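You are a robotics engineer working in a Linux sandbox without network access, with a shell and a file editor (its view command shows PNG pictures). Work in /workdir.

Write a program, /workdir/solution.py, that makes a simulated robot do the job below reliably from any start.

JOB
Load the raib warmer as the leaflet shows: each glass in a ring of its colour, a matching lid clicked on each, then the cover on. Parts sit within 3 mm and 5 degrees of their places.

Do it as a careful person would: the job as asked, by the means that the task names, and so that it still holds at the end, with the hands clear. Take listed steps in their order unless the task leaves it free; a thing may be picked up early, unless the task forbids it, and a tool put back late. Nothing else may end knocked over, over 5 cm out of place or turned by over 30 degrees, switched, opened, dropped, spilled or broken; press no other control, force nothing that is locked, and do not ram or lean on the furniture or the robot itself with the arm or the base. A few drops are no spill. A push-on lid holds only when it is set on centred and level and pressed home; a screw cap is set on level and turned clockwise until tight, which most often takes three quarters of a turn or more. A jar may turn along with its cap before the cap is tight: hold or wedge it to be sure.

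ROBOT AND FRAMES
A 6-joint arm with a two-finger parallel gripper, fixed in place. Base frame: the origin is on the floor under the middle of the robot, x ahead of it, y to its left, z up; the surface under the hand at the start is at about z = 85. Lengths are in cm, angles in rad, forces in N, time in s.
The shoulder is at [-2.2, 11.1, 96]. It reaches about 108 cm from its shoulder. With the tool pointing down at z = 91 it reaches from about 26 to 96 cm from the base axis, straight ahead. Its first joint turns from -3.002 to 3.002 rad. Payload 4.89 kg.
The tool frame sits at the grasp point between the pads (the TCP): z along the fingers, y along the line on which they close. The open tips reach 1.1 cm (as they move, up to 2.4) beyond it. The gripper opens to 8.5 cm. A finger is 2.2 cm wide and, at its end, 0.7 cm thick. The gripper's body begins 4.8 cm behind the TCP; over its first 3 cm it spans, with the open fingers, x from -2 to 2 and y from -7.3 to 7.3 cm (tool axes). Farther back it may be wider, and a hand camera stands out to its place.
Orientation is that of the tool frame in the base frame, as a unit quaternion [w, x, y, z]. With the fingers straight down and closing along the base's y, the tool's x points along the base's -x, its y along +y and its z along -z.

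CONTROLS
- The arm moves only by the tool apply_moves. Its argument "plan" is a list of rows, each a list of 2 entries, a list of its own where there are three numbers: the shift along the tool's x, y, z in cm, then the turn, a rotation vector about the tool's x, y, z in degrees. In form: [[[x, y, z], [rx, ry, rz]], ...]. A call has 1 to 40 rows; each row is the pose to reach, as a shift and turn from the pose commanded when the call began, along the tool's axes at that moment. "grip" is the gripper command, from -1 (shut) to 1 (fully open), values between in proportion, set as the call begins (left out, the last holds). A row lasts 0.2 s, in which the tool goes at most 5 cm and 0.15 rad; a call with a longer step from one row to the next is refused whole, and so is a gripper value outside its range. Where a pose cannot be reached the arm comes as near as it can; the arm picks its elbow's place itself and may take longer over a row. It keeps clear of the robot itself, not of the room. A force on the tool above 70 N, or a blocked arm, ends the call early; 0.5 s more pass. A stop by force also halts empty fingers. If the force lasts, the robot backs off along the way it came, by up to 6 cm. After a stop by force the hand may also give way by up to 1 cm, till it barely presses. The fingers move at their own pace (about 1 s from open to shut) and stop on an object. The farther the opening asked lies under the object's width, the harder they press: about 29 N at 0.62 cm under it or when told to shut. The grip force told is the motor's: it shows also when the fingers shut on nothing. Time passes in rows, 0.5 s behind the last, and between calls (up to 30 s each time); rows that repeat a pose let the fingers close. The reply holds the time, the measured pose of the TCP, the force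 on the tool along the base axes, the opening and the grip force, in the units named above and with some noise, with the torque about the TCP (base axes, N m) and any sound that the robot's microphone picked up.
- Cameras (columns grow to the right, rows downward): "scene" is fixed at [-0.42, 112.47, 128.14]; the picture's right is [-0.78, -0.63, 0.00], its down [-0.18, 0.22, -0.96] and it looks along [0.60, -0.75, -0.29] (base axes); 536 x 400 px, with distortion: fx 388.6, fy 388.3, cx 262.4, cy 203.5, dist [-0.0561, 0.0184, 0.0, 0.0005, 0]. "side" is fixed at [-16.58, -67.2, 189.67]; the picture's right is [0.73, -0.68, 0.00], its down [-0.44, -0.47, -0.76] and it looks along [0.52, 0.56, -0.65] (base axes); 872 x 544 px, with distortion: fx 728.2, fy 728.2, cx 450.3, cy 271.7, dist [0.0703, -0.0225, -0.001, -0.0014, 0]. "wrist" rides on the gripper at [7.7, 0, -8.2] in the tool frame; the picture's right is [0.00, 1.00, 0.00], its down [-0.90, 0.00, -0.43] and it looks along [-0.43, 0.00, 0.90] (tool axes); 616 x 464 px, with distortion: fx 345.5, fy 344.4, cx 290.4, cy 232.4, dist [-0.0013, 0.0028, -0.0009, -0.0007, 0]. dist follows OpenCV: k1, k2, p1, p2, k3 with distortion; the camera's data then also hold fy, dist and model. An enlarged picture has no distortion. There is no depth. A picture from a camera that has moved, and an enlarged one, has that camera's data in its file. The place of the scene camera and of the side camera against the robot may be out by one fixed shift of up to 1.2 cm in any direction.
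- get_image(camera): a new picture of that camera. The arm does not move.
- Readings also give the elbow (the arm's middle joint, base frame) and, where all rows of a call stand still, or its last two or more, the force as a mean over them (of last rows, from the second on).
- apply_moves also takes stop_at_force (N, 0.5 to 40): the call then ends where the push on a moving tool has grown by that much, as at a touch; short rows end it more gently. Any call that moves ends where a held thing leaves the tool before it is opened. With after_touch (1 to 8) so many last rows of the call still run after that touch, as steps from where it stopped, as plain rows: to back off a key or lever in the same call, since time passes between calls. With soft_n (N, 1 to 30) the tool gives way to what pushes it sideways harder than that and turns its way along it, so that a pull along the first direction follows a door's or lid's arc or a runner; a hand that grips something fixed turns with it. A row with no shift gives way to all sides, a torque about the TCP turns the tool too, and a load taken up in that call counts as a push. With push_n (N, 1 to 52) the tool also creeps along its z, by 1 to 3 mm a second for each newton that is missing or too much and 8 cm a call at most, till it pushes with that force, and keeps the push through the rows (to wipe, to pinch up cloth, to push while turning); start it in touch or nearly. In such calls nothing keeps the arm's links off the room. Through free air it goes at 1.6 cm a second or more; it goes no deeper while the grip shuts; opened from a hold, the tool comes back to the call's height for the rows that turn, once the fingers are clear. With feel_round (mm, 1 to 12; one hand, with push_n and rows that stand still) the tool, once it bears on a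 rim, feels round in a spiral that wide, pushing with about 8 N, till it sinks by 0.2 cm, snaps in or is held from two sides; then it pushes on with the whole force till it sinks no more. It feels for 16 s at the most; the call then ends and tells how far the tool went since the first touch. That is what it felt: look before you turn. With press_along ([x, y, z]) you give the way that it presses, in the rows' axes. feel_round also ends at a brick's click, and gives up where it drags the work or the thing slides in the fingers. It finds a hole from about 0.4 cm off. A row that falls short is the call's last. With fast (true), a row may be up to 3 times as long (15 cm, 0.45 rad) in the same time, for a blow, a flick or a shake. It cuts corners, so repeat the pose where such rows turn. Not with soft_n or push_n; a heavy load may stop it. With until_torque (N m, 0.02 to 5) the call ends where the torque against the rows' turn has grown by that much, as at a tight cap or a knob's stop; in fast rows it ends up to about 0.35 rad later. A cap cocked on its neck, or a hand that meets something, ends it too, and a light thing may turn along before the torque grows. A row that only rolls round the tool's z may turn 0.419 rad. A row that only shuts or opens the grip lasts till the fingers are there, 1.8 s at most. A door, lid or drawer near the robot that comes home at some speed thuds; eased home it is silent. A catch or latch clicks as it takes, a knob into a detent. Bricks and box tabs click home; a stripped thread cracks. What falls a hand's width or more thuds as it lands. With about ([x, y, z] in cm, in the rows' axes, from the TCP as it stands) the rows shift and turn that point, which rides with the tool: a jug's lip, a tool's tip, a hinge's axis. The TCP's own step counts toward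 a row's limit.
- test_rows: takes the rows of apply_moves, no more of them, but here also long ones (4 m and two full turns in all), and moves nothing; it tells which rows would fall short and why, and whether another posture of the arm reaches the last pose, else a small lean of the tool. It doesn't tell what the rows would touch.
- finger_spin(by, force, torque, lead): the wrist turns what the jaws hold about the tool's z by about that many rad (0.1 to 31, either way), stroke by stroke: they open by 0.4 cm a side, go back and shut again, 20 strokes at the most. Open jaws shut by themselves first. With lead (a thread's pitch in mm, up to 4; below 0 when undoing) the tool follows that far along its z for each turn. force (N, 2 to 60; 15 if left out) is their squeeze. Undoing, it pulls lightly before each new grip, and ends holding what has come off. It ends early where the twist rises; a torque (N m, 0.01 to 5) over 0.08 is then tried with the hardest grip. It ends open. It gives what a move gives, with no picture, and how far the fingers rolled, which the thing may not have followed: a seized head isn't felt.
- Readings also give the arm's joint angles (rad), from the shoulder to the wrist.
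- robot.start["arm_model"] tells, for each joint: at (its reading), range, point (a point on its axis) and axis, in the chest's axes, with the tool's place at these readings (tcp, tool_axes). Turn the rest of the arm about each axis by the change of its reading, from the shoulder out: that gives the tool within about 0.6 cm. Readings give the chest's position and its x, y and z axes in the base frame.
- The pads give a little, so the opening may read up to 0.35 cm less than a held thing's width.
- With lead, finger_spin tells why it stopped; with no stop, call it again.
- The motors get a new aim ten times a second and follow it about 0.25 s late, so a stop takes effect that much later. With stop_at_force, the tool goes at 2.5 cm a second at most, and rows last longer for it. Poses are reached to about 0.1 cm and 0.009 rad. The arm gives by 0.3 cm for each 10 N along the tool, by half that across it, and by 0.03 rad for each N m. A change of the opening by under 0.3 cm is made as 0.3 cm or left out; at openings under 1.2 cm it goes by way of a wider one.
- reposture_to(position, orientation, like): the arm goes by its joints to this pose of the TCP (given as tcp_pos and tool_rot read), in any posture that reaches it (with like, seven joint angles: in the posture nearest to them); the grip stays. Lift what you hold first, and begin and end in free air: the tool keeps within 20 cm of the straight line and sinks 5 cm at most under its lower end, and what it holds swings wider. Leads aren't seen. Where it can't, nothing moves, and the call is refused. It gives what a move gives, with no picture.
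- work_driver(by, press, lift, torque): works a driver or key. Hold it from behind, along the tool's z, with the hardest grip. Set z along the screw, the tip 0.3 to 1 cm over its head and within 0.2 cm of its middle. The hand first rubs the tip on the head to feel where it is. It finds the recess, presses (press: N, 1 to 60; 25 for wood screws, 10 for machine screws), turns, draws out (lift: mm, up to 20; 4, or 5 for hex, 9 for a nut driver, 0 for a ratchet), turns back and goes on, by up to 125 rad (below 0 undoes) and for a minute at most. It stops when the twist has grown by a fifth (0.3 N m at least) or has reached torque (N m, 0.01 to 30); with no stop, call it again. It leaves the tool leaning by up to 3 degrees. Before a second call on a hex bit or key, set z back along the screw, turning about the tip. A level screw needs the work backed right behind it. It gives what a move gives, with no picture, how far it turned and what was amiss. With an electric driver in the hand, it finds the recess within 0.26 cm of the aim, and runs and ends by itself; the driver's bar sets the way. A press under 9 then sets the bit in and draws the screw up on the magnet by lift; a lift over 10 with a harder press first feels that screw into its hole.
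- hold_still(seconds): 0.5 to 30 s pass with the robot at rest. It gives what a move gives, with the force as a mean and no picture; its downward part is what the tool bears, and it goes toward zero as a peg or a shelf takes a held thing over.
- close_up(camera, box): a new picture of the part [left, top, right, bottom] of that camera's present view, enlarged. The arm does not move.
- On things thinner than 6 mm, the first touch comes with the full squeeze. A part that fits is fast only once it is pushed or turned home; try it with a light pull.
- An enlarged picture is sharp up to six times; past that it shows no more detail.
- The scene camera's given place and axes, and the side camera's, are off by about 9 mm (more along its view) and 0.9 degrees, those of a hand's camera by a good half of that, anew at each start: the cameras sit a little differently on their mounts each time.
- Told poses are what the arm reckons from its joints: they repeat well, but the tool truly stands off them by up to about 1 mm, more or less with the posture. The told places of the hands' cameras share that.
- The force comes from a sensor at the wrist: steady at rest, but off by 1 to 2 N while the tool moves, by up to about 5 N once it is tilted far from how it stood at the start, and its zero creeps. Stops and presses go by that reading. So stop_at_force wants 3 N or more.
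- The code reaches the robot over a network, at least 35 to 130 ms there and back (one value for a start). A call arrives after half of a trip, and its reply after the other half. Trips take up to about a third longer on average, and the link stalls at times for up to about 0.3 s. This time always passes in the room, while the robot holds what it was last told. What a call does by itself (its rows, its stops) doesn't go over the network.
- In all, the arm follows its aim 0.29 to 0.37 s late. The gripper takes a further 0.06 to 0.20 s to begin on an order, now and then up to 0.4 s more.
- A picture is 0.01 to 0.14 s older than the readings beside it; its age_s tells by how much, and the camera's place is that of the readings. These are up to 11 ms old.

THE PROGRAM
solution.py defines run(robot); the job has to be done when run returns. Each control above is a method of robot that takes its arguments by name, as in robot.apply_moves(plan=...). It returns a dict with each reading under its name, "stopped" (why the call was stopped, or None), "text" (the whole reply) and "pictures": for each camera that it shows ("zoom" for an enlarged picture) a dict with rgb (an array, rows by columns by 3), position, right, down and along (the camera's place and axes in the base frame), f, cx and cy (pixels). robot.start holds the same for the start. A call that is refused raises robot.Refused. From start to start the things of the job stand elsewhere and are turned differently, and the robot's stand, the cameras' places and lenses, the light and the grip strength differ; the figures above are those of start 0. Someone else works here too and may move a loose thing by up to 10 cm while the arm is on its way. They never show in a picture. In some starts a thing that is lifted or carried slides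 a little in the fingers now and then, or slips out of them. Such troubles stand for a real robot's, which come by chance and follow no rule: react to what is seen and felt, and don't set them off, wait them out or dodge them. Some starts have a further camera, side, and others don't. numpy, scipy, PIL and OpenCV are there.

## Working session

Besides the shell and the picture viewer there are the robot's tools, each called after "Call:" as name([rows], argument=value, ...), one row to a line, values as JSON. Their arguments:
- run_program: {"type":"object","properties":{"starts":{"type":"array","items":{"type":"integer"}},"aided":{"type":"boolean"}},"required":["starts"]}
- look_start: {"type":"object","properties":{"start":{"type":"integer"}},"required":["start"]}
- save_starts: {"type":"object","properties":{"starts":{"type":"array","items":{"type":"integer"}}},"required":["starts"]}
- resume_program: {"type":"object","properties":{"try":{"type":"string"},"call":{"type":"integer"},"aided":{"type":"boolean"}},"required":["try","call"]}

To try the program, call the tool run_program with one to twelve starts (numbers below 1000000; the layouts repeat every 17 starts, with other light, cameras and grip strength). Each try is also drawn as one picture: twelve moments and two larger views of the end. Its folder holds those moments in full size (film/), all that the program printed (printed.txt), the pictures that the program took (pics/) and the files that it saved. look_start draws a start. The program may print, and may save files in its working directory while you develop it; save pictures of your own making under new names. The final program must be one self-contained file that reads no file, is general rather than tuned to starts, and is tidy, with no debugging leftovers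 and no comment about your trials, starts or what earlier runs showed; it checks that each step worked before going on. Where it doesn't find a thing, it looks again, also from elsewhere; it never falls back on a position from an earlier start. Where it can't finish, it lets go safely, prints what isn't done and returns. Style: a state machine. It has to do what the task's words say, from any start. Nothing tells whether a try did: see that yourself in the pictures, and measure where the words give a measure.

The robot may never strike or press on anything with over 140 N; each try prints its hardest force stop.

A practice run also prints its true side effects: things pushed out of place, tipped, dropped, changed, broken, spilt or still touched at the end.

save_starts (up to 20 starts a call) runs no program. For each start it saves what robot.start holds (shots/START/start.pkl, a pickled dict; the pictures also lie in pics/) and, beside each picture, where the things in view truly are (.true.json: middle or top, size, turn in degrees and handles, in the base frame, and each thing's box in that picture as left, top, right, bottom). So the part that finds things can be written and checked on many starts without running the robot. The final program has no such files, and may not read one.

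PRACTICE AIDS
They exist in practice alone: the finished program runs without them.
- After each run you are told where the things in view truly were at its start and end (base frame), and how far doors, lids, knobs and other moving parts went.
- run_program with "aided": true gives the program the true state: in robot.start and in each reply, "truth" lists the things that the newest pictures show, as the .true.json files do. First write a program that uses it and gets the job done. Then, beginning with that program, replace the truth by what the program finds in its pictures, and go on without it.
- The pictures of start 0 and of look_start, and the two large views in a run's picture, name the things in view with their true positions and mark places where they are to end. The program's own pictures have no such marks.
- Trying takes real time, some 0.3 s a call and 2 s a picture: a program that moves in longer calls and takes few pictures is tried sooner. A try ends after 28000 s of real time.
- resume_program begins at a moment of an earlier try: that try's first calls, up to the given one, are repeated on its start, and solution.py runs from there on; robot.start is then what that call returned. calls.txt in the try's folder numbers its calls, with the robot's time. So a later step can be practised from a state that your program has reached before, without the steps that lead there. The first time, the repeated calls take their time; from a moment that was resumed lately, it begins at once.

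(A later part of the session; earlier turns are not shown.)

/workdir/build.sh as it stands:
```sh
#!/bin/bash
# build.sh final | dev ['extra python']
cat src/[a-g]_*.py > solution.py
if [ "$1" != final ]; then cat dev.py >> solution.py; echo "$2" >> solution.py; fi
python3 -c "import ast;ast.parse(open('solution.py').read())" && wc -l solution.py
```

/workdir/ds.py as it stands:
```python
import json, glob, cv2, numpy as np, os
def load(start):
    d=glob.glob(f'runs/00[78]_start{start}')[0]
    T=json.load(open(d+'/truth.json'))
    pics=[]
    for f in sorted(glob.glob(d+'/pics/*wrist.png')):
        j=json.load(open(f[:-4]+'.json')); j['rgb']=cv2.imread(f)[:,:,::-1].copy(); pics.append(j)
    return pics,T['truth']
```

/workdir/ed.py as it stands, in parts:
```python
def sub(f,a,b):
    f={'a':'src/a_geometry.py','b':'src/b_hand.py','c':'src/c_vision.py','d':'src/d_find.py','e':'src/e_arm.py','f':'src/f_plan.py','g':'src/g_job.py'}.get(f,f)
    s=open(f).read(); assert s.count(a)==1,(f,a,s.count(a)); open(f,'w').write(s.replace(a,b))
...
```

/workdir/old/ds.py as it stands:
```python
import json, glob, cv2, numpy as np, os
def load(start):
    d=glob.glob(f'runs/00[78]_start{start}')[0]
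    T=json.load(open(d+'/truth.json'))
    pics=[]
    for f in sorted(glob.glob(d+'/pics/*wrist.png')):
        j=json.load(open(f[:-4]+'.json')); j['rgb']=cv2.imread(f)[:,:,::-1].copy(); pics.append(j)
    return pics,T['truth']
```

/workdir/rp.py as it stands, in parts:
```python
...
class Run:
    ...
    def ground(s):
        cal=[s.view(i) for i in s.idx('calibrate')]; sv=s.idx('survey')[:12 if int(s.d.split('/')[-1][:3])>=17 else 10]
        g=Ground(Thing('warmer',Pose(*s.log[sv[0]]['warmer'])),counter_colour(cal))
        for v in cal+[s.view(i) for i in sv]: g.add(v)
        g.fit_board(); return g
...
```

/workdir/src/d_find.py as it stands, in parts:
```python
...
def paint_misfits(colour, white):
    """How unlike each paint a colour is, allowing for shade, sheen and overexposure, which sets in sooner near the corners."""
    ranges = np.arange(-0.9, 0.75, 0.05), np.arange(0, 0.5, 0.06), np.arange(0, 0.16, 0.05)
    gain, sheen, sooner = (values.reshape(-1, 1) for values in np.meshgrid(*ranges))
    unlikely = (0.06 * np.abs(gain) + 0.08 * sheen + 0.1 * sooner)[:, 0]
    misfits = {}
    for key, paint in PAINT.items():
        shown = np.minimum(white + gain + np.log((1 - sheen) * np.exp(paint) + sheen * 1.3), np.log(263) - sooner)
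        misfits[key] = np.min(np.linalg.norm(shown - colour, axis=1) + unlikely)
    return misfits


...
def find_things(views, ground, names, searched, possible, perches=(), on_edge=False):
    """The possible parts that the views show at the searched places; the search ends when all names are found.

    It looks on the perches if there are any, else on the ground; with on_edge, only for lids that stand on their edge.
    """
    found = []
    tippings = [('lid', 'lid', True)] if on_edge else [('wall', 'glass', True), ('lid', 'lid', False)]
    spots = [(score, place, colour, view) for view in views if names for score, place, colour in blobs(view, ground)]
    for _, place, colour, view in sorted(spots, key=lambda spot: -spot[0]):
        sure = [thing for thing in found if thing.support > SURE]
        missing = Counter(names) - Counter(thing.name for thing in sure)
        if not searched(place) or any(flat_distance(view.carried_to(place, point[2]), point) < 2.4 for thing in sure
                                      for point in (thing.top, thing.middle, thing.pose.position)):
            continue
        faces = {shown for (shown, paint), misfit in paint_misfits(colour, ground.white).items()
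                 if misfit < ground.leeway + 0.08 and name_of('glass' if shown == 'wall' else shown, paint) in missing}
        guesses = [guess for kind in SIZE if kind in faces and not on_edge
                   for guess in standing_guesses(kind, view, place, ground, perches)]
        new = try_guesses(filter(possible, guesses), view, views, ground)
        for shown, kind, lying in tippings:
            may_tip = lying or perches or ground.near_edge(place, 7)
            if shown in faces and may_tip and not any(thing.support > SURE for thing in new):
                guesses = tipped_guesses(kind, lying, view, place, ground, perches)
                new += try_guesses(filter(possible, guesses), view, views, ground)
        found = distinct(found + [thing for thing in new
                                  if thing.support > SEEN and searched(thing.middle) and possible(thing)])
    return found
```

```bash
cd /workdir; sed -n 1,330p src/g_job.py
```

```text
# ---------------------------------------------------------------- the job

# The leaflet's order: white, pink, green, first the glasses and then the lids.
STEPS = [(kind, ring) for kind in ('glass', 'lid') for ring in (6, 1, 3, 5, 0, 2, 4)] + [('cover', 6)]
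MOST_TROUBLES, MOST_MOVES = 8, 8


def step_name(step):
    kind, ring = step
    return name_of(kind, ring_colour(ring))


class Job:
    """The state machine. Each state is a method that returns the next one."""

    def __init__(self, robot):
        self.robot, self.arm = robot, Arm(robot)
        self.mount = np.zeros(6)
        self.warmer = self.ground = None
        self.loose = []
        self.done = []
        self.thing = None
        self.hold = None
        self.goal = self.taken_at = None
        self.mishaps, self.doubted = [], []
        self.surveys = self.moves = 0

    def run(self):
        state = self.find_warmer
        while state:
            try:
                state = state()
            except (Trouble, self.robot.Refused) as trouble:
                print(f'{step_name(self.step)}: {trouble}')
                self.mishaps.append(self.arm.pose)
                state = self.recover if len(self.mishaps) < MOST_TROUBLES else self.give_up
        for step in self.to_do:
            print(f'Not done: the {step_name(step)} is not in its place.')

    # What is known

    @property
    def to_do(self):
        return [step for step in STEPS if step not in self.done]

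    @property
    def step(self):
        return (self.to_do + STEPS[-1:])[0]

    @property
    def safe_level(self):
        counter = self.ground.counter if self.ground else ROUGH_COUNTER
        return counter + BOARD_THICKNESS + SIZE['cover'][1] + HEADROOM + WARMER_FLOOR * (not self.to_do)

    def seated(self, step):
        """The part of a step as it is to sit."""
        kind, ring = step
        foot = self.warmer.pose.apply(ring_centre(ring) + UP * LID_SEAT * (kind == 'lid'))
        return Thing(kind, Pose(foot, np.eye(3)), '' if kind == 'cover' else ring_colour(ring))

    def held(self):
        return replace(self.thing, pose=self.arm.pose @ self.hold)

    def set_hold(self, thing):
        """Notes how the part sits between the pads, which keep its axis along them."""
        axis = unit(thing.pose.axis @ self.arm.pose.axes * [1, 0, 1])
        foot = self.arm.pose.local(thing.middle) - axis * SIZE[thing.kind][1] / 2
        self.hold = Pose(foot, turn([0, np.arctan2(axis[0], axis[2]), 0]))

    def holding(self):
        return self.hold is not None and abs(self.arm.gap - GRIP_WIDTH[self.thing.kind]) < 0.5

    @property
    def loaded(self):
        return [self.warmer, *map(self.seated, self.done)]

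    def planner(self, things=None):
        return Planner(self.arm, self.ground, things or self.loaded + self.loose, GRIP_WIDTH[self.thing.kind] + 1.2)

    def effort(self, tool):
        """A cost for leaning the tool, for turning it from how it stands, and for doing again what went wrong."""
        again = sum(np.linalg.norm(tool.axes - other.axes) < 0.7 and flat_distance(tool.position, other.position) < 6
                    for other in self.mishaps)
        return angle_between(tool.axis, -UP) + 0.1 * np.linalg.norm(tool.axes - self.arm.pose.axes) + 0.6 * again

    # Moving and looking

    def shape(self):
        """Points of the hand and of what it holds, in the tool frame."""
        points = [box_points(box, 4.0) for box in hand_boxes(self.arm.gap)]
        if self.hold:
            rim = rim_points(replace(self.thing, pose=self.hold))
            points += [rim, rim - SLIDE[self.thing.kind] * self.hold.axis]
        return np.vstack(points)

    def behind(self, tool):
        return max(self.ground.behind(tool.apply(self.shape())), 0.0) if self.ground else 0.0

    def raised(self, tool):
        """The tool pose at the height at which it passes over everything."""
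        return tool.shifted(UP * (self.safe_level - tool.apply(self.shape())[:, 2].min()))

    def lift_to_pass(self, points, margin):
        """How far points have to rise to pass over the things within the margin, and over all unknown ground."""
        floor = np.where(self.ground.surveyed(points), self.ground.counter + BOARD_THICKNESS + 2.5, self.safe_level)
        for thing in self.loaded + self.loose:
            rim = rim_points(thing)
            radius = max(flat_distance(point, thing.middle) for point in rim)
            near = np.hypot(*(points - thing.middle)[:, :2].T) < radius + margin
            floor[near] = np.maximum(floor[near], rim[:, 2].max() + HEADROOM)
        return (floor - points[:, 2]).max()

    def over_things(self, poses):
        """The poses at heights that pass over things. A part is carried low if the places of all others are known."""
        if not self.hold or len(self.loose) + 1 < len(self.to_do):
            heights = [max(self.raised(pose).position[2], pose.position[2]) for pose in poses]
        else:
            lifts = [max(self.lift_to_pass(pose.apply(self.shape()), 4.0),
                         self.lift_to_pass(self.arm.links(pose) - UP * LINK_RADIUS, 4.0 + LINK_RADIUS)) for pose in poses]
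            heights = maximum_filter1d([pose.position[2] + lift for pose, lift in zip(poses, lifts)], 3)
        return [self.arm.within_reach(Pose(at_height(pose.position, z), pose.axes)) for pose, z in zip(poses, heights)]

    def travel(self, goal):
        """Goes up, across and down to the goal. It keeps out of the room behind the board while it can."""
        arm, goal = self.arm, self.arm.within_reach(goal)
        way = self.over_things(list(arm.way_to(goal)))
        if max(map(self.behind, way)) < 1 or (flat_distance(goal.position, arm.pose.position) < 3
                                              and np.linalg.norm(goal.axes - arm.pose.axes) < 0.5):
            return arm.move(*way, goal)
        across = [pose.shifted(-self.behind(pose) * self.ground.board.axes[:, 1]) for pose in way]
        way = self.over_things([way[0], *across, way[-1]])
        arm.move(*way[:-1])
        arm.move(way[-1], goal, warily=self.behind(goal) > 1)

    def look(self):
        picture = self.arm.picture()
        return View(picture, self.mount, self.arm.pose, self.arm.gap)

    def look_at(self, target, distance, roll=0.0, lean=0.0, slant=0.23):
        """A view of the target, whose line of sight makes the slant with the tool.

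        The roll and the lean are counted from the way away from the robot. The tool leans
        farther if its reach or the things behind the board ask for it.
        """
        outward = bearing(target - self.arm.shoulder)
        for more in np.arange(0, 0.9, 0.1):
            axes = turn(-(lean + more) * heading(outward + np.pi / 2)) @ turn(UP * (outward + roll)) @ DOWN
            sight = axes @ [-np.sin(slant), 0.0, np.cos(slant)]
            tool = Pose(target - axes @ CAMERA - distance * sight, axes)
            tool = tool.shifted(sight / sight[2] * max(self.raised(tool).position[2] - tool.position[2], 0))
            if self.arm.posture(tool)[1] < SHORTEST_REACH or (self.arm.reaches(tool) and not self.behind(tool)):
                break
        self.travel(tool)
        return self.look()

    def track_warmer(self, views):
        """Brings the warmer's place up to date. False if it is not about where it was."""
        if self.step[0] == 'cover':
            marks = replace(self.warmer, kind='lids')
        else:
            marks, views = self.warmer, [view.without(map(self.seated, self.done)) for view in views]
        marks = best_fit(marks, views, freedoms(SIDEWAYS * 0.5, [UP * 0.03]), freedoms(SIDEWAYS * 0.5))
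        if marks.support > 0.45:
            self.warmer = replace(marks, kind='warmer')
        return marks.support > 0.45

    def measure_hold(self, view):
        """Corrects where the camera sees the part in the fingers, between which it may slide and tip."""
        x, y, z = self.arm.pose.axes.T
        slides = np.arange(0.5, 1.6 + SLIDE[self.thing.kind], 0.5)
        thing = best_fit(self.held(), [view], freedoms([x * 0.15, y * 0.17, z * 0.25], [y * 0.08]),
                         freedoms([x * 0.4, *np.outer(slides, UP)], [y * 0.2]), enough=0.93)
        if thing.support > SEEN:
            self.set_hold(thing)
        if thing.kind != 'cover':
            view.hide(rim_points(self.held()))

    def placings(self, pose):
        """The tool poses that put the held part at this pose, turned any way about the upright through its middle."""
        middle = replace(self.thing, pose=pose).middle
        for spin in np.radians(np.arange(0, 360, 5)):
            tool = Pose(middle, turn(UP * spin)) @ pose.shifted(-middle) @ self.hold.inverse()
            yield tool, self.effort(tool)

    def levelled(self, foot):
        """The tool pose, turned as little as may be, that has the held part upright with its foot there."""
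        axis = self.held().pose.axis
        axes = turn(unit(np.cross(axis, UP)) * angle_between(axis, UP)) @ self.arm.pose.axes
        return Pose(foot - axes @ self.hold.position, axes)

    def let_go(self):
        self.arm.set_gap(GRIP_WIDTH[self.thing.kind] + 1.1)
        self.hold = None
        self.arm.move(self.arm.within_reach(self.raised(self.arm.pose)))
        self.arm.set_gap(FULL_GAP)

    # The states

    def find_warmer(self):
        for reach, angle in ((reach, angle) for reach in (66, 50) for angle in np.radians([15, 45, 75, -15, -45, -75])):
            place = at_height(self.arm.shoulder + reach * heading(angle), ROUGH_COUNTER)
            self.warmer = spot_warmer(self.look_at(place, 44), ROUGH_COUNTER)
            if self.warmer:
                return self.calibrate
        raise Trouble('the warmer was not found')

    def follow_warmer(self):
        """Looks whether the warmer is where it was, and else for it round that place."""
        def shows():
            return self.track_warmer([self.look_at(self.warmer.top, 30, roll) for roll in (-1.0, 1.0)])

        before = self.warmer
        if not shows():
            turned = [replace(before, pose=before.pose @ Pose(np.zeros(3), turn(UP * yaw)))
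                      for yaw in np.radians(np.arange(-28, 29, 4))]
            self.warmer = scan(self.look_at(before.top, 44), turned, 12)[0]
            if not shows():
                self.warmer = before
        return self.aim if self.hold else self.survey

    def calibrate(self):
        top, aside = self.warmer.top, 17 * heading(bearing(self.warmer.top - self.arm.shoulder) + np.pi / 2)
        views = [self.look_at(*how) for how in ((top - aside, 42), (top, 26, -1.5, 0.3), (top, 25, -0.6, -0.15),
                                                (top, 32, 0.0, 0.35), (top, 25, 0.6, -0.15), (top, 26, 1.5, 0.3),
                                                (top + aside, 42))]
        sightings = {view: spot_warmer(view, ROUGH_COUNTER) for view in views}
        spotted = {view: view.project(ring_tops(warmer.pose)) for view, warmer in sightings.items() if warmer}
        if len(spotted) < 4:
            raise Trouble('the warmer does not show from enough sides')
        fits = [calibrate(views, spotted, self.warmer.pose, ahead) for ahead in (0.0, 1.5, 3.0)]
        mount, self.warmer = max(fits, key=lambda pair: pair[1].support)
        if self.warmer.support < LIKELY:
            raise Trouble('the views of the warmer do not agree')
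        self.mount = mount
        self.ground = Ground(self.warmer, counter_colour(views))
        for view in views:
            view.set_mount(mount)
            self.ground.add(view)
        self.ground.fit_board()
        return self.survey

    def survey(self):
        """Looks along the board, each time from other places, and lists what is still to be loaded."""
        ground, views = self.ground, []
        half = max(ground.board_half[0], 45) + 6
        sides = ((-18, 2), (10, -8), (-30, -2), (16, -14))[self.surveys % 4]
        roll = (0.0, 0.5, -0.5)[self.surveys % 3]
        self.surveys += 1
        middle = ground.board.position if self.surveys > 1 else at_height(self.warmer.pose.position, ground.counter)
        middle = middle - ground.board.local(middle)[1] * ground.board.axes[:, 1]
        for index, along in enumerate(np.linspace(-half, half, 12)):
            target = middle + ground.board.axes @ [along, sides[index % 2], 0]
            square = bearing(ground.board.axes[:, 1]) - bearing(target - self.arm.shoulder)
            views.append(self.look_at(target, 40, square + roll))
            ground.add(views[-1])
        ground.fit_board()
        missing = self.take_stock(views, lambda place: ground.off_board(place) < 28)
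        return self.survey if missing and self.surveys == 1 else self.choose

    def seen_again(self, thing):
        """Whether the part is just a loaded part or a ring, taken for a part at another height."""
        rings = [Thing('lid', Pose(self.warmer.pose.apply(ring_centre(ring)), np.eye(3)), ring_colour(ring))
                 for kind, ring in self.to_do if kind == 'glass']
        return any(other.name == thing.name and flat_distance(view.carried_to(end, other.top[2]), other.top) < 1.2
                   for view in thing.views[:1] for other in self.loaded + rings for end in (thing.top, thing.pose.position))

    def possible(self, thing):
        """False for a part that would be sunk in something or lean on nothing, or that nearer looks have refuted."""
        level = self.ground.counter + BOARD_THICKNESS * (self.ground.off_board(thing.middle) < -1.5)
        in_warmer = any(flat_distance(end, self.warmer.top) < SIZE['warmer'][0] - 0.3
                        and self.warmer.pose.local(end)[2] < WARMER_FLOOR - 0.5 for end in (thing.pose.position, thing.top))
        if in_warmer or thing.lowest < level - 0.8 or gap_to(thing.middle[None], solids(self.loaded)) < -0.3:
            return False
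        if thing.kind == 'lid' and 0.25 < abs(np.sin(thing.tilt)) < 0.95 and not self.ground.near_edge(thing.middle, 2.8):
            others = self.loaded + [other for other in self.loose if flat_distance(other.middle, thing.middle) > 2]
            if gap_to(thing.middle[None], solids(others)) > 3.0:
                return False
        doubts = sum(other.name == thing.name and np.linalg.norm(other.middle - thing.middle) < 1.5 for other in self.doubted)
        return doubts < 2 and not self.seen_again(thing)

    def take_stock(self, views, covered):
        """Lists anew the loose parts at the places that the views cover. Gives the names still missing."""
        self.ground.leeway = PAINT_LEEWAY * min(1 + len(self.mishaps) / 2, 3)
        heights = [WARMER_FLOOR, RING_TOP] + [WARMER_FLOOR + SIZE['glass'][1] + 0.2] * bool(self.done)
        perches = [(self.warmer.pose.apply(UP * height), SIZE['warmer'][0]) for height in heights]
        perches += [(cover.pose.apply(UP * DOME_HEIGHT), SIZE['cover'][0]) for cover in self.loose if cover.kind == 'cover']
        known = [thing for thing in self.loose if not covered(thing.middle)]
        missing = Counter(map(step_name, self.to_do))
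        found = find_things(views, self.ground, missing, covered, self.possible)
        for elsewhere in ((perches, False), ((), True), (perches, True)):
            lacking = missing - Counter(thing.name for thing in known + found if thing.support > LIKELY)
            found = distinct(found + find_things(views, self.ground, lacking, covered, self.possible, *elsewhere))
        sure = [thing for thing in found if thing.support > SURE]
        former = [thing for thing in self.loose if thing not in self.doubted]
        self.loose = []
        for thing in sure + known + found + former:
            if missing[thing.name] and all(np.linalg.norm(thing.middle - other.middle) > 2 for other in self.loose):
                missing[thing.name] -= 1
                self.loose.append(thing)
        return +missing

    def relocate(self):
        """Looks for the part round the place where it was last."""
        self.moves += 1
        if self.moves > MOST_MOVES:
            raise Trouble('it is not where it was seen')
        place = at_height(self.thing.middle, self.ground.counter)
        self.doubted.append(self.thing)
        self.arm.set_gap(FULL_GAP)
        views = [self.look_at(place, 38, roll) for roll in (-1.0, 0.0, 1.0)]
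        missing = self.take_stock(views, lambda point: flat_distance(point, place) < 20)
        return self.survey if self.thing.name in missing or self.moves == MOST_MOVES // 2 else self.choose

    def choose(self):
        """Picks a part for the step, or else the loose part that is in its way."""
        choices = [thing for thing in self.loose if thing.name == step_name(self.step)]
        if not choices:
            self.doubted = []
            raise Trouble('it was not found')
        self.thing = min(choices, key=lambda thing: thing.tilt - thing.support)
        crowded = self.best_grasp(self.loaded + self.loose)[1]
        if crowded > 0.6:
            tool, shortfall = self.best_grasp(self.loaded)
            if shortfall < min(crowded - 0.5, MOST_SHORTFALL):
                self.thing = max(self.loose, key=lambda thing: self.planner([thing]).shortfall(tool))
        on_edge = self.thing.kind == 'lid' and self.ground.near_edge(self.thing.middle, SIZE['lid'][0])
        return self.study if self.thing.tilt > 0 or on_edge else self.approach
```

```bash
cd /workdir; sed -n 331,600p src/g_job.py; cat dev.py; cat sv.py; cat show.sh
```

```text
    def study(self):
        """Looks from near by at a part that may be tilted, turned over or on its side."""
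        views = [self.look_at(self.thing.middle, 22, roll, slant=0.58) for roll in (-2.3, -1.0, 1.5)]
        seen = refine_both_ways(self.thing, views, self.ground)
        if not seen.support > SEEN:
            return self.relocate
        self.thing.pose = seen.pose
        return self.approach

    def still_there(self, view):
        """Corrects the part's place by a view. False if the part does not show there, or has another colour after all."""
        thing = self.thing
        seen = best_fit(thing, [view], freedoms([*SIDEWAYS * 0.5, UP * 0.02]), freedoms(SIDEWAYS * 0.3))
        if seen.support < SEEN:
            return False
        thing.pose, thing.views = seen.pose, thing.views and thing.views + [view]
        return not thing.views or paint_of(thing, thing.views, self.ground.white)[0] == thing.colour

    def approach(self):
        """Brings the hand over the part, and makes sure of its place, its colour and which side is up."""
        thing = self.thing
        self.travel(self.choose_grasp().shifted(UP * HOVER))
        view = self.look()
        if not self.still_there(view):
            return self.relocate
        if thing.tilt == 0 and right_way_round(thing, [view]) is not thing:
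            thing.pose = thing.turned_over().pose
            return self.study
        return self.grip

    def best_grasp(self, things):
        """The grasp that has room among the things and leaves the least to do, and its shortfall."""
        (straight, *limits), axis = PITCHES[self.thing.kind], self.thing.pose.axis

        def cost(tool):
            pitch = angle_between(tool.axis, -axis)
            if pitch > np.pi / 2 and axis @ tool.axes[:, 0] < 0:
                pitch += 0.5  # turning the part upright would bring the camera under the hand
            regrasps = (pitch > straight) + (2.5 + 0.4 * self.moves) * sum(pitch > limit for limit in limits)
            return self.effort(tool) + 1.5 * min(pitch, straight) + regrasps

        return self.planner(things).best((tool, cost(tool)) for tool in grasps(self.thing))

    def choose_grasp(self):
        tool, shortfall = self.best_grasp(self.loaded + self.loose)
        if shortfall > MOST_SHORTFALL:
            raise Trouble('the hand has no room to take it')
        return tool

    def grip(self):
        arm, thing, tool = self.arm, self.thing, self.choose_grasp()
        if np.linalg.norm(tool.axes - arm.pose.axes) > 0.3:
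            self.travel(tool.shifted(UP * HOVER))
        arm.set_gap(GRIP_WIDTH[thing.kind] + 1.3)
        arm.move(arm.within_reach(tool.shifted(UP * (HOVER - 1))))
        if arm.feel_down(tool, 4, 0.6):
            arm.rise(0.25)
        aimed_at = thing.middle
        if (arm.pose.position[2] > tool.position[2] + 0.7 or not self.still_there(self.look())
                or flat_distance(thing.middle, aimed_at) > 0.5):
            arm.move(arm.within_reach(self.raised(arm.pose)))
            return self.relocate
        arm.set_gap(0)
        self.set_hold(thing)
        self.hold.position[1] = 0.0  # the pads centre the part
        if not self.holding():
            raise Trouble(f'the fingers closed to {arm.gap} cm')
        self.loose.remove(thing)
        self.taken_at = arm.pose
        arm.rise(4)
        return self.aim

    def aim(self):
        """Carries the part to beside its place, and measures both in one picture."""
        kind, ring = self.step
        tool, shortfall = self.planner().best(self.placings(self.seated(self.step).pose))
        if (self.thing.name != step_name(self.step) or shortfall > 0.6
                or angle_between(self.hold.axis, -UP) > PITCHES[kind][0] + 0.05):
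            return self.park
        self.travel(self.raised(tool).shifted(-4 * (kind != 'cover') * unit(at_height(tool.axes[:, 0], 0))))
        if not self.holding():
            raise Trouble('it has left the fingers')
        view = self.look()
        self.measure_hold(view)
        if kind == 'lid':
            glass = best_fit(self.seated(('glass', ring)), [view], freedoms([*SIDEWAYS * 0.3, UP * 0.03]),
                             freedoms(SIDEWAYS * 0.25))
            if not glass.support > SEEN:
                raise Trouble('its glass is not where it was')
            self.goal = at_height(glass.top, self.seated(self.step).pose.position[2])
        elif self.track_warmer([view]):
            self.goal = self.seated(self.step).pose.position
        else:
            raise Trouble('the warmer is not where it was')
        return self.set_in

    def set_in(self):
        """Lowers the part until it bears, and checks by the depth that it went in."""
        arm, kind = self.arm, self.step[0]
        tool = self.levelled(self.goal)
        arm.move(self.raised(tool))
        depth = {'glass': 1.3, 'lid': 0.7, 'cover': 0.8}[kind]
        arm.clicked = False
        if not arm.feel_down(tool.shifted(-UP * 0.7), 6, depth + 1.0):
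            raise Trouble('it met nothing where it should bear')
        if self.holding() and self.held().pose.position[2] > self.goal[2] + 0.5 * depth:
            arm.feel_round(9)
        if not self.holding():
            raise Trouble('it has left the fingers')
        if self.held().pose.position[2] > self.goal[2] + 0.6 * depth:
            raise Trouble('it bears on the rim')
        if kind == 'lid':
            return self.press_held
        self.let_go()
        return self.check

    def press_held(self):
        """Presses the lid home while the fingers hold it level."""
        arm = self.arm
        if not arm.clicked and angle_between(arm.pose.axis, -UP) < 0.2:
            arm.feel_down(arm.pose.shifted(-UP * 1.5), 22, 1.5)
            arm.move(self.levelled(self.goal + UP * 0.1))
        self.let_go()
        return self.check if arm.clicked else self.press_top

    def press_top(self):
        """Presses the lid home with the shut fingertips."""
        arm, lid = self.arm, self.inspect()
        arm.set_gap(0)
        tips = Pose(at_height(lid.top, self.seated(self.step).top[2]) + UP * tip_reach(0), DOWN)
        poses = (Pose(tips.position, turn(UP * spin) @ DOWN) for spin in np.radians(np.arange(0, 360, 10)))
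        tool = min(filter(arm.reaches, poses), key=self.effort)
        self.travel(tool.shifted(UP * 1.2))
        arm.feel_down(tool.shifted(-UP * 2.0), 32, 2.4)
        arm.move(self.raised(tool))
        arm.set_gap(FULL_GAP)
        if not arm.clicked:
            raise Trouble('it did not click')
        return self.check

    def inspect(self):
        """The step's part, as seen in its place from one of three sides."""
        seat = self.seated(self.step)
        outward = bearing(seat.top - self.arm.shoulder)
        roll = np.clip((bearing(-self.arm.pose.axes[:, 0]) - outward + np.pi) % (2 * np.pi) - np.pi, -2.4, 2.4)
        ways = freedoms([*SIDEWAYS * 0.5, UP * 0.3], SIDEWAYS * (0.1 if seat.kind == 'lid' else 0.02))
        for side in (0.0, 1.2, 2.4):
            view = self.look_at(seat.top, 20, roll - np.copysign(side, roll))
            seen = best_fit(seat, [view], ways, freedoms(SIDEWAYS * 0.3))
            off = seen.top - seat.top
            if seen.support > SEEN and np.hypot(off[0], off[1]) < 0.45 and abs(off[2]) < 0.5 and seen.tilt < 0.12:
                return seen
        raise Trouble('it does not sit in its place')

    def check(self):
        self.inspect()
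        self.done.append(self.step)
        self.mishaps, self.doubted, self.moves, self.arm.clicked = [], [], 0, False
        return self.choose if self.to_do else self.withdraw

    def free_spots(self):
        """Bare places on the counter in front of the board, the best first.

        A part of this step is best set down near where it was, and one that was in the way far from there.
        Toward the board's ends the hand has less room to take it again.
        """
        ground, radius, spots = self.ground, SIZE[self.thing.kind][0], []
        farther = -0.05 if self.thing.name == step_name(self.step) else 0.15
        for along in np.arange(-45, 46, 7.5):
            spot = ground.board.apply(np.array([along, -ground.board_half[1] - 14, 0]))
            near = np.linalg.norm(ground.places - spot, axis=2) < radius + 3
            room = min([flat_distance(spot, thing.middle) - SIZE[thing.kind][0] for thing in [self.warmer, *self.loose]])
            way = flat_distance(spot, self.taken_at.position)
            cramped = max(abs(along) - ground.board_half[0] + 25, 0)
            if (ground.bare[near].sum() > 0.8 * ground.seen[near].sum() and room > radius + 1.5
                    and 42 < flat_distance(spot, self.arm.shoulder) < 80):
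                spots.append((min(room - radius, 12) + farther * way - 2 * (way < 5) - 0.4 * cramped, spot))
        return [spot for _, spot in sorted(spots, key=lambda pair: -pair[0])]

    def parking(self):
        """The tool pose that puts the held part on a free spot, as upright as may be.

        A part on its side is laid across the arm's line, where the hand can lean toward its top.
        """
        planner, kind, spots = self.planner(), self.thing.kind, self.free_spots()
        for tilt in PARKINGS[kind]:
            for spot in spots:
                outward = heading(bearing(spot - self.arm.shoulder))
                poses = [resting(kind, spot, np.radians(side)) for side in {tilt, -tilt}]
                tool, shortfall = planner.best((tool, cost + 2 * abs((tool @ self.hold).axis @ outward))
                                               for pose in poses for tool, cost in self.placings(pose) if tool.axis[2] < 0)
                if shortfall < 0.3:
                    return tool
        return self.taken_at

    def set_down(self):
        """Sets the held part down on a free spot, or where it was taken, and lets go."""
        self.travel(self.parking().shifted(UP * 4))
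        self.measure_hold(self.look())
        tool = self.parking()
        self.travel(tool.shifted(UP * 4))
        if not (self.arm.feel_down(tool.shifted(-UP), 4, 1.8) and self.holding()):
            raise Trouble('it was not set down')
        self.thing = replace(self.held(), views=[], support=1.0)
        self.let_go()

    def park(self):
        """Sets the part down, to take it anew in a better way or at its turn."""
        self.moves += 1
        if self.moves > MOST_MOVES:
            raise Trouble('it cannot be taken so that it fits its place')
        self.set_down()
        thing = self.thing
        if thing.tilt < 0.2:
            thing.pose = Pose(at_height(thing.middle, self.ground.level(thing.middle)), np.eye(3))
        elif thing.kind == 'lid' and abs(thing.tilt - np.pi / 2) > 0.3:
            return self.relocate
        self.loose.append(thing)
        return self.survey if self.mishaps else self.choose

    def recover(self):
        """Gets clear, and looks anew. A lid that has clicked is left on its glass."""
        arm = self.arm
        dropped = self.hold and not self.holding()
        if dropped:
            self.thing = self.held()
        if dropped or arm.clicked:
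            self.hold = None
        if not self.hold:
            arm.set_gap(max(arm.gap, 6.0))
        if self.raised(arm.pose).position[2] > arm.pose.position[2]:
            arm.follow([arm.within_reach(self.raised(arm.pose))])
        if self.hold:
            return self.follow_warmer if len(self.mishaps) % 2 else self.park
        arm.set_gap(FULL_GAP)
        if arm.clicked:
            return self.check
        if dropped:
            return self.relocate
        return self.follow_warmer if self.ground else self.find_warmer

    def give_up(self):
        """Puts down what the hand holds, on a free spot or else right where it is, and gets clear."""
        with suppress(Trouble, self.robot.Refused):
            if self.holding():
                self.set_down()
        with suppress(Trouble, self.robot.Refused):
            if self.holding():
                self.arm.feel_down(self.arm.pose.shifted(UP * (self.ground.counter - 1 - self.held().lowest)), 4, 2.0)
                self.let_go()
            self.withdraw()

    def withdraw(self):
        self.arm.move(self.arm.within_reach(self.raised(self.arm.pose).shifted(UP * 10)))


def run(robot):
    Job(robot).run()


# ======== development wrapper
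import pickle, time, traceback
np.set_printoptions(precision=2, suppress=True, linewidth=200)
STOP_AFTER = None
import builtins
_out = []
def print(*a):
    _out.append(' '.join(map(str, a)))
    with open('dev.txt', 'a') as f: f.write(_out[-1] + '\n')
class Proxy:
    def __init__(s, robot):
        s.r = robot; s.start = robot.start; s.Refused = robot.Refused; s.truth = []; s.log = []; s.n = 0; s.state = ''; s.job = None
    def __getattr__(s, name):
        f = getattr(s.r, name)
        def call(**kw):
            o = f(**kw); s.n += 1
            if name in ('get_image', 'close_up'):
                s.truth = o.get('truth', []); j = s.job
                s.log.append(dict(state=s.state, n=s.n, kind=name, tool=(j.arm.pose.position, j.arm.pose.axes), gap=j.arm.gap, truth=s.truth, step=j.step, done=len(j.done),
                                  hold=None if j.hold is None else (j.hold.position, j.hold.axes), mount=j.mount,
                                  thing=None if j.thing is None else (j.thing.kind, j.thing.colour, j.thing.pose.position, j.thing.pose.axes),
                                  warmer=None if j.warmer is None else (j.warmer.pose.position, j.warmer.pose.axes)))
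            elif name == 'apply_moves':
                ex = [l[:70] for l in o['text'].split('\n') if not l.startswith(('clock','tcp_pos','tool_rot','force','ft_t','finger_gap','gripper_f','joint','elbow','chest','mean force','stops so far'))]
                if ex or 'stop_at_force' in kw or 'push_n' in kw: print('   ~', s.n, np.array(o['tcp_pos']), 'F', o['force'], 'gap', o['finger_gap'], [e.replace('the force on the tool changed by as much as was asked; the commanded','force')[:60] if 'force on the tool changed' not in e else e[:18] for e in ex])
            return o
        return call
def tname(t): return t['name'].replace('raib ', '').replace('warmer cover', 'cover')
def err(px, thing):
    c = [t for t in px.truth if tname(t) == thing.name]
    if not c: return 'no truth'
    t = min(c, key=lambda t: np.linalg.norm(thing.middle - t['centre']))
    return 'err %s tilt %.0f/%s' % (thing.middle - t['centre'], np.degrees(thing.tilt), t['tilt'])
class DevJob(Job):
    def track_warmer(s, views):
        p = s.warmer.pose.position; ok = Job.track_warmer(s, views)
        print('   warmer', ok, 's%.2f' % s.warmer.support, 'moved', s.warmer.pose.position - p, err(s.robot, s.warmer)); return ok
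    def measure_hold(s, view):
        h = s.held(); Job.measure_hold(s, view); k = s.held()
        print('   hold s%.2f' % edge_support(View(*s._last), k.kind, k.pose), 'change', s.arm.pose.axes.T @ (k.middle - h.middle), '%.1f' % np.degrees(angle_between(h.pose.axis, k.pose.axis)), err(s.robot, k))
    def look(s):
        picture = s.arm.picture(); s.robot.log[-1]['tool'] = (s.arm.pose.position, s.arm.pose.axes); s._last = (picture, s.mount, s.arm.pose, s.arm.gap)
        return View(*s._last)
    def still_there(s, v):
        p = s.thing.middle; ok = Job.still_there(s, v)
        print('   there', ok, 's%.2f' % edge_support(View(*s._last), s.thing.kind, s.thing.pose), 'moved', s.thing.middle - p, err(s.robot, s.thing)); return ok
    def inspect(s):
        t = Job.inspect(s); print('   inspect s%.2f' % t.support, 'off', t.top - s.seated(s.step).top, err(s.robot, t)); return t
RESUME = None
_snaps = []
def pk(t): return t and (t.kind, t.pose.position, t.pose.axes, t.colour, t.support)
def unpk(a): return a and Thing(a[0], Pose(a[1], a[2]), a[3], [], a[4])
def snap(s, name):
    _snaps.append(dict(n=s.robot.n, state=name, done=list(s.done), loose=[pk(t) for t in s.loose], thing=pk(s.thing), ti=s.loose.index(s.thing) if s.thing in s.loose else None,
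        hold=s.hold and (s.hold.position, s.hold.axes), taken=s.taken_at and (s.taken_at.position, s.taken_at.axes), goal=s.goal, warmer=pk(s.warmer), mount=s.mount, surveys=s.surveys))
def restore(px, where, n, state=None):
    S = pickle.load(open('/workdir/runs/%s/snaps.pkl' % where, 'rb')); px.start = S['start']; job = DevJob(px); px.job = job
    d = [d for d in S['snaps'] if d['n'] == n and state in (None, d['state'])][-1]; px.n = n
    job.done, job.goal, job.mount, job.surveys, job.warmer = d['done'], d['goal'], d['mount'], d['surveys'], unpk(d['warmer'])
    job.loose = [unpk(t) for t in d['loose']]; job.thing = unpk(d['thing']) if d['ti'] is None else job.loose[d['ti']]; job.hold = d['hold'] and Pose(*d['hold']); job.taken_at = d.get('taken') and Pose(*d['taken'])
    job.ground = Ground(job.warmer, None); job.ground.__dict__.update(S['ground']); job.ground.board = Pose(*job.ground.board)
    job.arm.take(px.hold_still(seconds=0.5)); first = getattr(job, d['state'])
    def once():
        del job.find_warmer; return first
    job.find_warmer = once
    return job
def wrap(name):
    def f(s):
        s.robot.state = name; t0 = time.process_time(); n0 = s.robot.n
        snap(s, name)
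        if STOP_AFTER and STOP_AFTER(s, name): return None
        try: nxt = getattr(Job, name)(s)
        except Trouble as e:
            print('TROUBLE in', name, 'call', s.robot.n, e); raise
        info = ''
        if name == 'calibrate': info = '%s %s s%.2f %s' % (s.mount[:3], np.degrees(s.mount[3:]), s.warmer.support, err(s.robot, s.warmer))
        if name in ('survey', 'relocate'): info = ''.join('\n      %s s%.2f %s tilt %.0f' % (t.name, t.support, t.middle, np.degrees(t.tilt)) for t in s.loose)
        if name in ('approach', 'study'): info = '%s %s %s' % (s.thing.name, s.thing.middle, err(s.robot, s.thing))
        if name == 'park': info = 'tilt %.0f lean %.0f' % (np.degrees(s.thing.tilt), np.degrees(angle_between(s.arm.pose.axis, -UP)))
        if name == 'grip' and s.hold: info = 'gap %s lean %.0f pitch %.0f roll %.0f' % (s.arm.gap, np.degrees(angle_between(s.arm.pose.axis, -UP)), np.degrees(angle_between(s.hold.axis, -UP)), np.degrees(s.arm.posture(s.arm.pose)[5]))
        if name == 'aim' and nxt == s.set_in:
            info = 'goal %s' % s.goal
            if s.step[0] == 'lid': info += ' glass ' + err(s.robot, replace(s.seated(('glass', s.step[1])), pose=Pose(s.goal - UP * LID_SEAT, np.eye(3))))
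        if name == 'choose': info = s.thing.name
        if name != 'choose' or s.thing.name != step_name(s.step): print('%s [%d] %.1fs %s' % (name, n0, time.process_time() - t0, info))
        return nxt
    return f
for _n in [n for n in ('find_warmer calibrate survey choose approach grip aim set_in press_held press_top check park recover give_up withdraw follow_warmer review relocate study pull_test').split() if hasattr(Job, n)]: setattr(DevJob, _n, wrap(_n))
def run(robot):
    px = Proxy(robot); job = restore(px, *RESUME) if RESUME else DevJob(px); px.job = job
    try: job.run()
    except Exception: traceback.print_exc(); print(traceback.format_exc())
    print('END done', len(job.done), 'calls', px.n, 'clock', job.arm.reply.get('clock'))
    builtins.print(_out[-1], 'troubles', sum(l.startswith('TROUBLE') for l in _out))
    pickle.dump(px.log, open('log.pkl', 'wb'))
    start = {k: v for k, v in px.start.items() if k not in ('pictures', 'truth')}; start['pictures'] = {'wrist': {k: v for k, v in px.start['pictures']['wrist'].items() if k != 'rgb'}}
    g = job.ground and dict(job.ground.__dict__, board=(job.ground.board.position, job.ground.board.axes))
    pickle.dump(dict(start=start, snaps=_snaps, ground=g), open('snaps.pkl', 'wb'))
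"""offline survey check on the 17 layouts (runs 007/008) and on the later runs"""
from rp import *
from ds import load
CAMAX=np.array([[0,1,0],[-0.9026,0,-0.4305],[-0.4305,0,0.9026]]).T
CAL=pickle.load(open('cal2.pkl','rb'))
def mkview(pic,mount,gap=8.5):
    return View(pic,mount,told_pose(pic)@Pose(CAMERA,CAMAX).inverse(),gap)
def evaluate(found,T,off=np.zeros(3),verbose=False):
    used=set(); out=[]
    for t in T:
        if t['name']=='raib warmer': continue
        c=[f for f in found if f.name==tname(t) and np.linalg.norm(f.middle-off-t['centre'])<1.5]
        if not c: out.append('MISS %s %s tilt %s'%(tname(t),t['centre'],t['tilt'])); continue
        f=c[0]; used.add(id(f)); e=f.middle-off-t['centre']; dt=np.degrees(f.tilt)-t['tilt']
        if verbose or f.support<0.7 or np.abs(e).max()>0.35 or abs(dt)>5 or t['tilt']>60: out.append('%s s%.2f n%d e%s tilt %.0f/%s dir %.0f'%(f.name,f.support,len(f.views),e,np.degrees(f.tilt),t['tilt'],np.degrees(bearing(f.pose.axis))))
    for f in found:
        if id(f) not in used and f.support>0.5: out.append('FALSE %s s%.2f n%d %s tilt %.0f'%(f.name,f.support,len(f.views),f.middle.round(1),np.degrees(f.tilt)))
    return out
def case(s):
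    if isinstance(s,int):
        p,T=load(s); m,wp,wa=CAL[s]; W=Thing('warmer',Pose(wp,wa))
        V=[mkview(x,m) for x in p]; g=Ground(W,counter_colour(V[-3:]))
        for v in V: g.add(v)
        g.fit_board(); return V[:-3],g,W,T
    r=Run(s); I=r.idx('survey')[:12 if int(r.d.split('/')[-1][:3])>=17 else 10]; T={}
    for i in I:
        for t in r.log[i]['truth']: T[t['name'],tuple(t['centre'])]=t
    return [r.view(i) for i in I],r.ground(),Thing('warmer',Pose(*r.log[I[0]]['warmer'])),list(T.values())
class J(Job):
    def __init__(s,g,W): s.ground,s.warmer,s.loose,s.done,s.thing,s.doubted,s.mishaps=g,W,[],[],None,[],[]
if __name__=='__main__':
  for s in sys.argv[1:]:
    s=int(s) if s.isdigit() else s
    V,g,W,T=case(s); t1=time.time(); j=J(g,W)
    j.take_stock(V,lambda p:g.off_board(p)<28)
    print(s,'t',round(time.time()-t1,1))
    w=[t for t in T if t['name']=='raib warmer']
    off=W.pose.position-np.r_[w[0]['centre'][:2],86.2]
    for l in evaluate(j.loose,T,off): print('    ',l)
#!/bin/bash
# show.sh RUN [all] : the noteworthy lines of a run's dev log
for d in runs/$1*; do echo "== $d"
if [ "$2" = all ]; then grep -v '^      ' $d/dev.txt | cut -c1-175; else
grep -v '^      ' $d/dev.txt | grep -E "^(TROUBLE|END|Not|Trace|relocate|study|park|survey|press_top|calibrate|find_w|review|Could|[A-Za-z]*Error)|False|went since|left the|lean [1-9][0-9]|limit" | cut -c1-150; fi; done
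```

```bash
cd /workdir; cat t64.py; cat ed.py; ls runs | tr '\n' ' '
```

```text
exec(open('t58.py').read().split('for name,tb')[0])
D.append(dict(D[0],kind='lid',colour='green',cs=np.log([[122.77,222.49,128.65]]),white=np.log([162.05,143.21,122.07])))
D.append(dict(D[-1],cs=np.log([[168,234,167.7]])))
Y=np.array([CS.index(d['colour']) for d in D]); K=np.array([d['kind'] for d in D])
C=np.array([np.nanmedian(d['cs'],0) for d in D])
ranges=np.arange(-0.9,0.75,0.05),np.arange(0,0.5,0.06),np.arange(0,0.16,0.05)
gain,sheen,sooner=(v.reshape(-1,1) for v in np.meshgrid(*ranges)); pen=(0.06*np.abs(gain)+0.08*sheen+0.1*sooner)[:,0]
for cool in (0,.5,1,1.6):
    M=[]
    for d,c in zip(D,C):
        w=d['white']; S=1.3*np.exp(cool*(w[1]-w))
        M.append([np.min(np.linalg.norm(np.minimum(w+gain+np.log((1-sheen)*np.exp(PAINT[d['kind'],k])+sheen*S),np.log(263)-sooner)-c,axis=1)+pen) for k in CS])
    M=np.array(M); t=M[np.arange(len(Y)),Y]; O=M.copy(); O[np.arange(len(Y)),Y]=9; mg=O.min(1)-t; ok=M.min(1)<0.12
    print(cool,t[-2:])
    for k in ('glass','lid'):
      for y in range(3):
        s=(K==k)&(Y==y); print('  ',k,CS[y],'margin',np.quantile(mg[s&ok],[0,.003,.01,.05,.25,.5]).round(3).tolist(),'misfit',np.quantile(t[s],[.5,.9,.97]).round(3).tolist())
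def sub(f,a,b):
    f={'a':'src/a_geometry.py','b':'src/b_hand.py','c':'src/c_vision.py','d':'src/d_find.py','e':'src/e_arm.py','f':'src/f_plan.py','g':'src/g_job.py'}.get(f,f)
    s=open(f).read(); assert s.count(a)==1,(f,a,s.count(a)); open(f,'w').write(s.replace(a,b))
def between(f,a,b,new):
    f={'a':'src/a_geometry.py','b':'src/b_hand.py','c':'src/c_vision.py','d':'src/d_find.py','e':'src/e_arm.py','f':'src/f_plan.py','g':'src/g_job.py'}.get(f,f)
    s=open(f).read(); assert s.count(a)==1,(f,a,s.count(a)); i=s.index(a); j=s.index(b,i+1) if b else len(s); open(f,'w').write(s[:i]+new+s[j:])
002_start10 004_start10 005_start10 006_start10 007_start100 007_start101 007_start102 007_start103 007_start104 007_start105 007_start106 007_start107 007_start108 008_start109 008_start110 008_start111 008_start112 008_start113 008_start114 008_start115 008_start116 009_start100 010_start100 011_start100 012_start100 013_start100 014_start101 014_start104 014_start108 014_start111 014_start116 015_start111 016_start111 017_start121 017_start122 017_start123 017_start124 017_start125 017_start126 017_start127 017_start129 017_start130 017_start131 017_start132 017_start133 018_start138 018_start139 018_start140 018_start141 018_start142 018_start143 018_start145 018_start146 018_start147 018_start149 018_start150 018_start151 019_start129 020_start129 021_start129 022_start129 023_start129 024_start155 024_start156 024_start157 024_start158 024_start159 024_start160 024_start161 024_start162 024_start163 024_start164 024_start166 024_start167 025_start159 025_start166 025_start168 025_start169 025_start170 025_start171 025_start172 025_start173 025_start174 025_start175 025_start176 025_start177 
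```

```bash
cd /workdir; python3 - <<'E'
from ed import *
sub('d',"""    unlikely = (0.06 * np.abs(gain) + 0.08 * sheen + 0.1 * sooner)[:, 0]
    misfits = {}
""","""    unlikely = (0.06 * np.abs(gain) + 0.08 * sheen + 0.1 * sooner)[:, 0]
    glint = 1.3 * np.exp((white[1] - white) / 2)
    misfits = {}
""")
sub('d',"np.exp(paint) + sheen * 1.3)","np.exp(paint) + sheen * glint)")
sub('d',"if misfit < ground.leeway + 0.08 and","if misfit < ground.leeway + 0.12 and")
E
./build.sh dev
L=$(ls runs | grep -E '^(017|018|024|025)' | grep -v 024_start159)
(python3 sv.py $(echo $L | tr ' ' '\n' | awk 'NR%2==0') > o1.txt 2>&1 &  python3 sv.py $(echo $L | tr ' ' '\n' | awk 'NR%2==1') > o2.txt 2>&1; wait); grep -hE "MISS|FALSE|^0" o1.txt o2.txt | tr '\n' ';'
```

```text
1736 solution.py
017_start122 t 5.5;017_start124 t 8.7;017_start126 t 41.4;017_start129 t 6.6;017_start131 t 8.3;017_start133 t 10.1;018_start139 t 6.6;018_start141 t 14.0;018_start143 t 7.6;018_start146 t 9.2;018_start149 t 7.6;018_start151 t 5.5;024_start156 t 6.2;024_start158 t 5.2;024_start161 t 7.3;024_start163 t 13.1;024_start166 t 10.5;025_start159 t 12.9;025_start168 t 16.6;025_start170 t 7.8;025_start172 t 7.4;025_start174 t 5.6;025_start176 t 9.2;017_start121 t 6.5;017_start123 t 8.4;017_start125 t 9.5;017_start127 t 6.5;017_start130 t 5.3;017_start132 t 7.6;018_start138 t 6.7;018_start140 t 5.5;018_start142 t 11.3;018_start145 t 6.5;018_start147 t 4.8;018_start150 t 9.3;024_start155 t 8.7;024_start157 t 7.8;024_start160 t 6.6;024_start162 t 6.1;024_start164 t 6.4;024_start167 t 68.4;025_start166 t 11.1;025_start169 t 6.8;025_start171 t 5.4;025_start173 t 6.9;025_start175 t 5.7;025_start177 t 7.1;
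```

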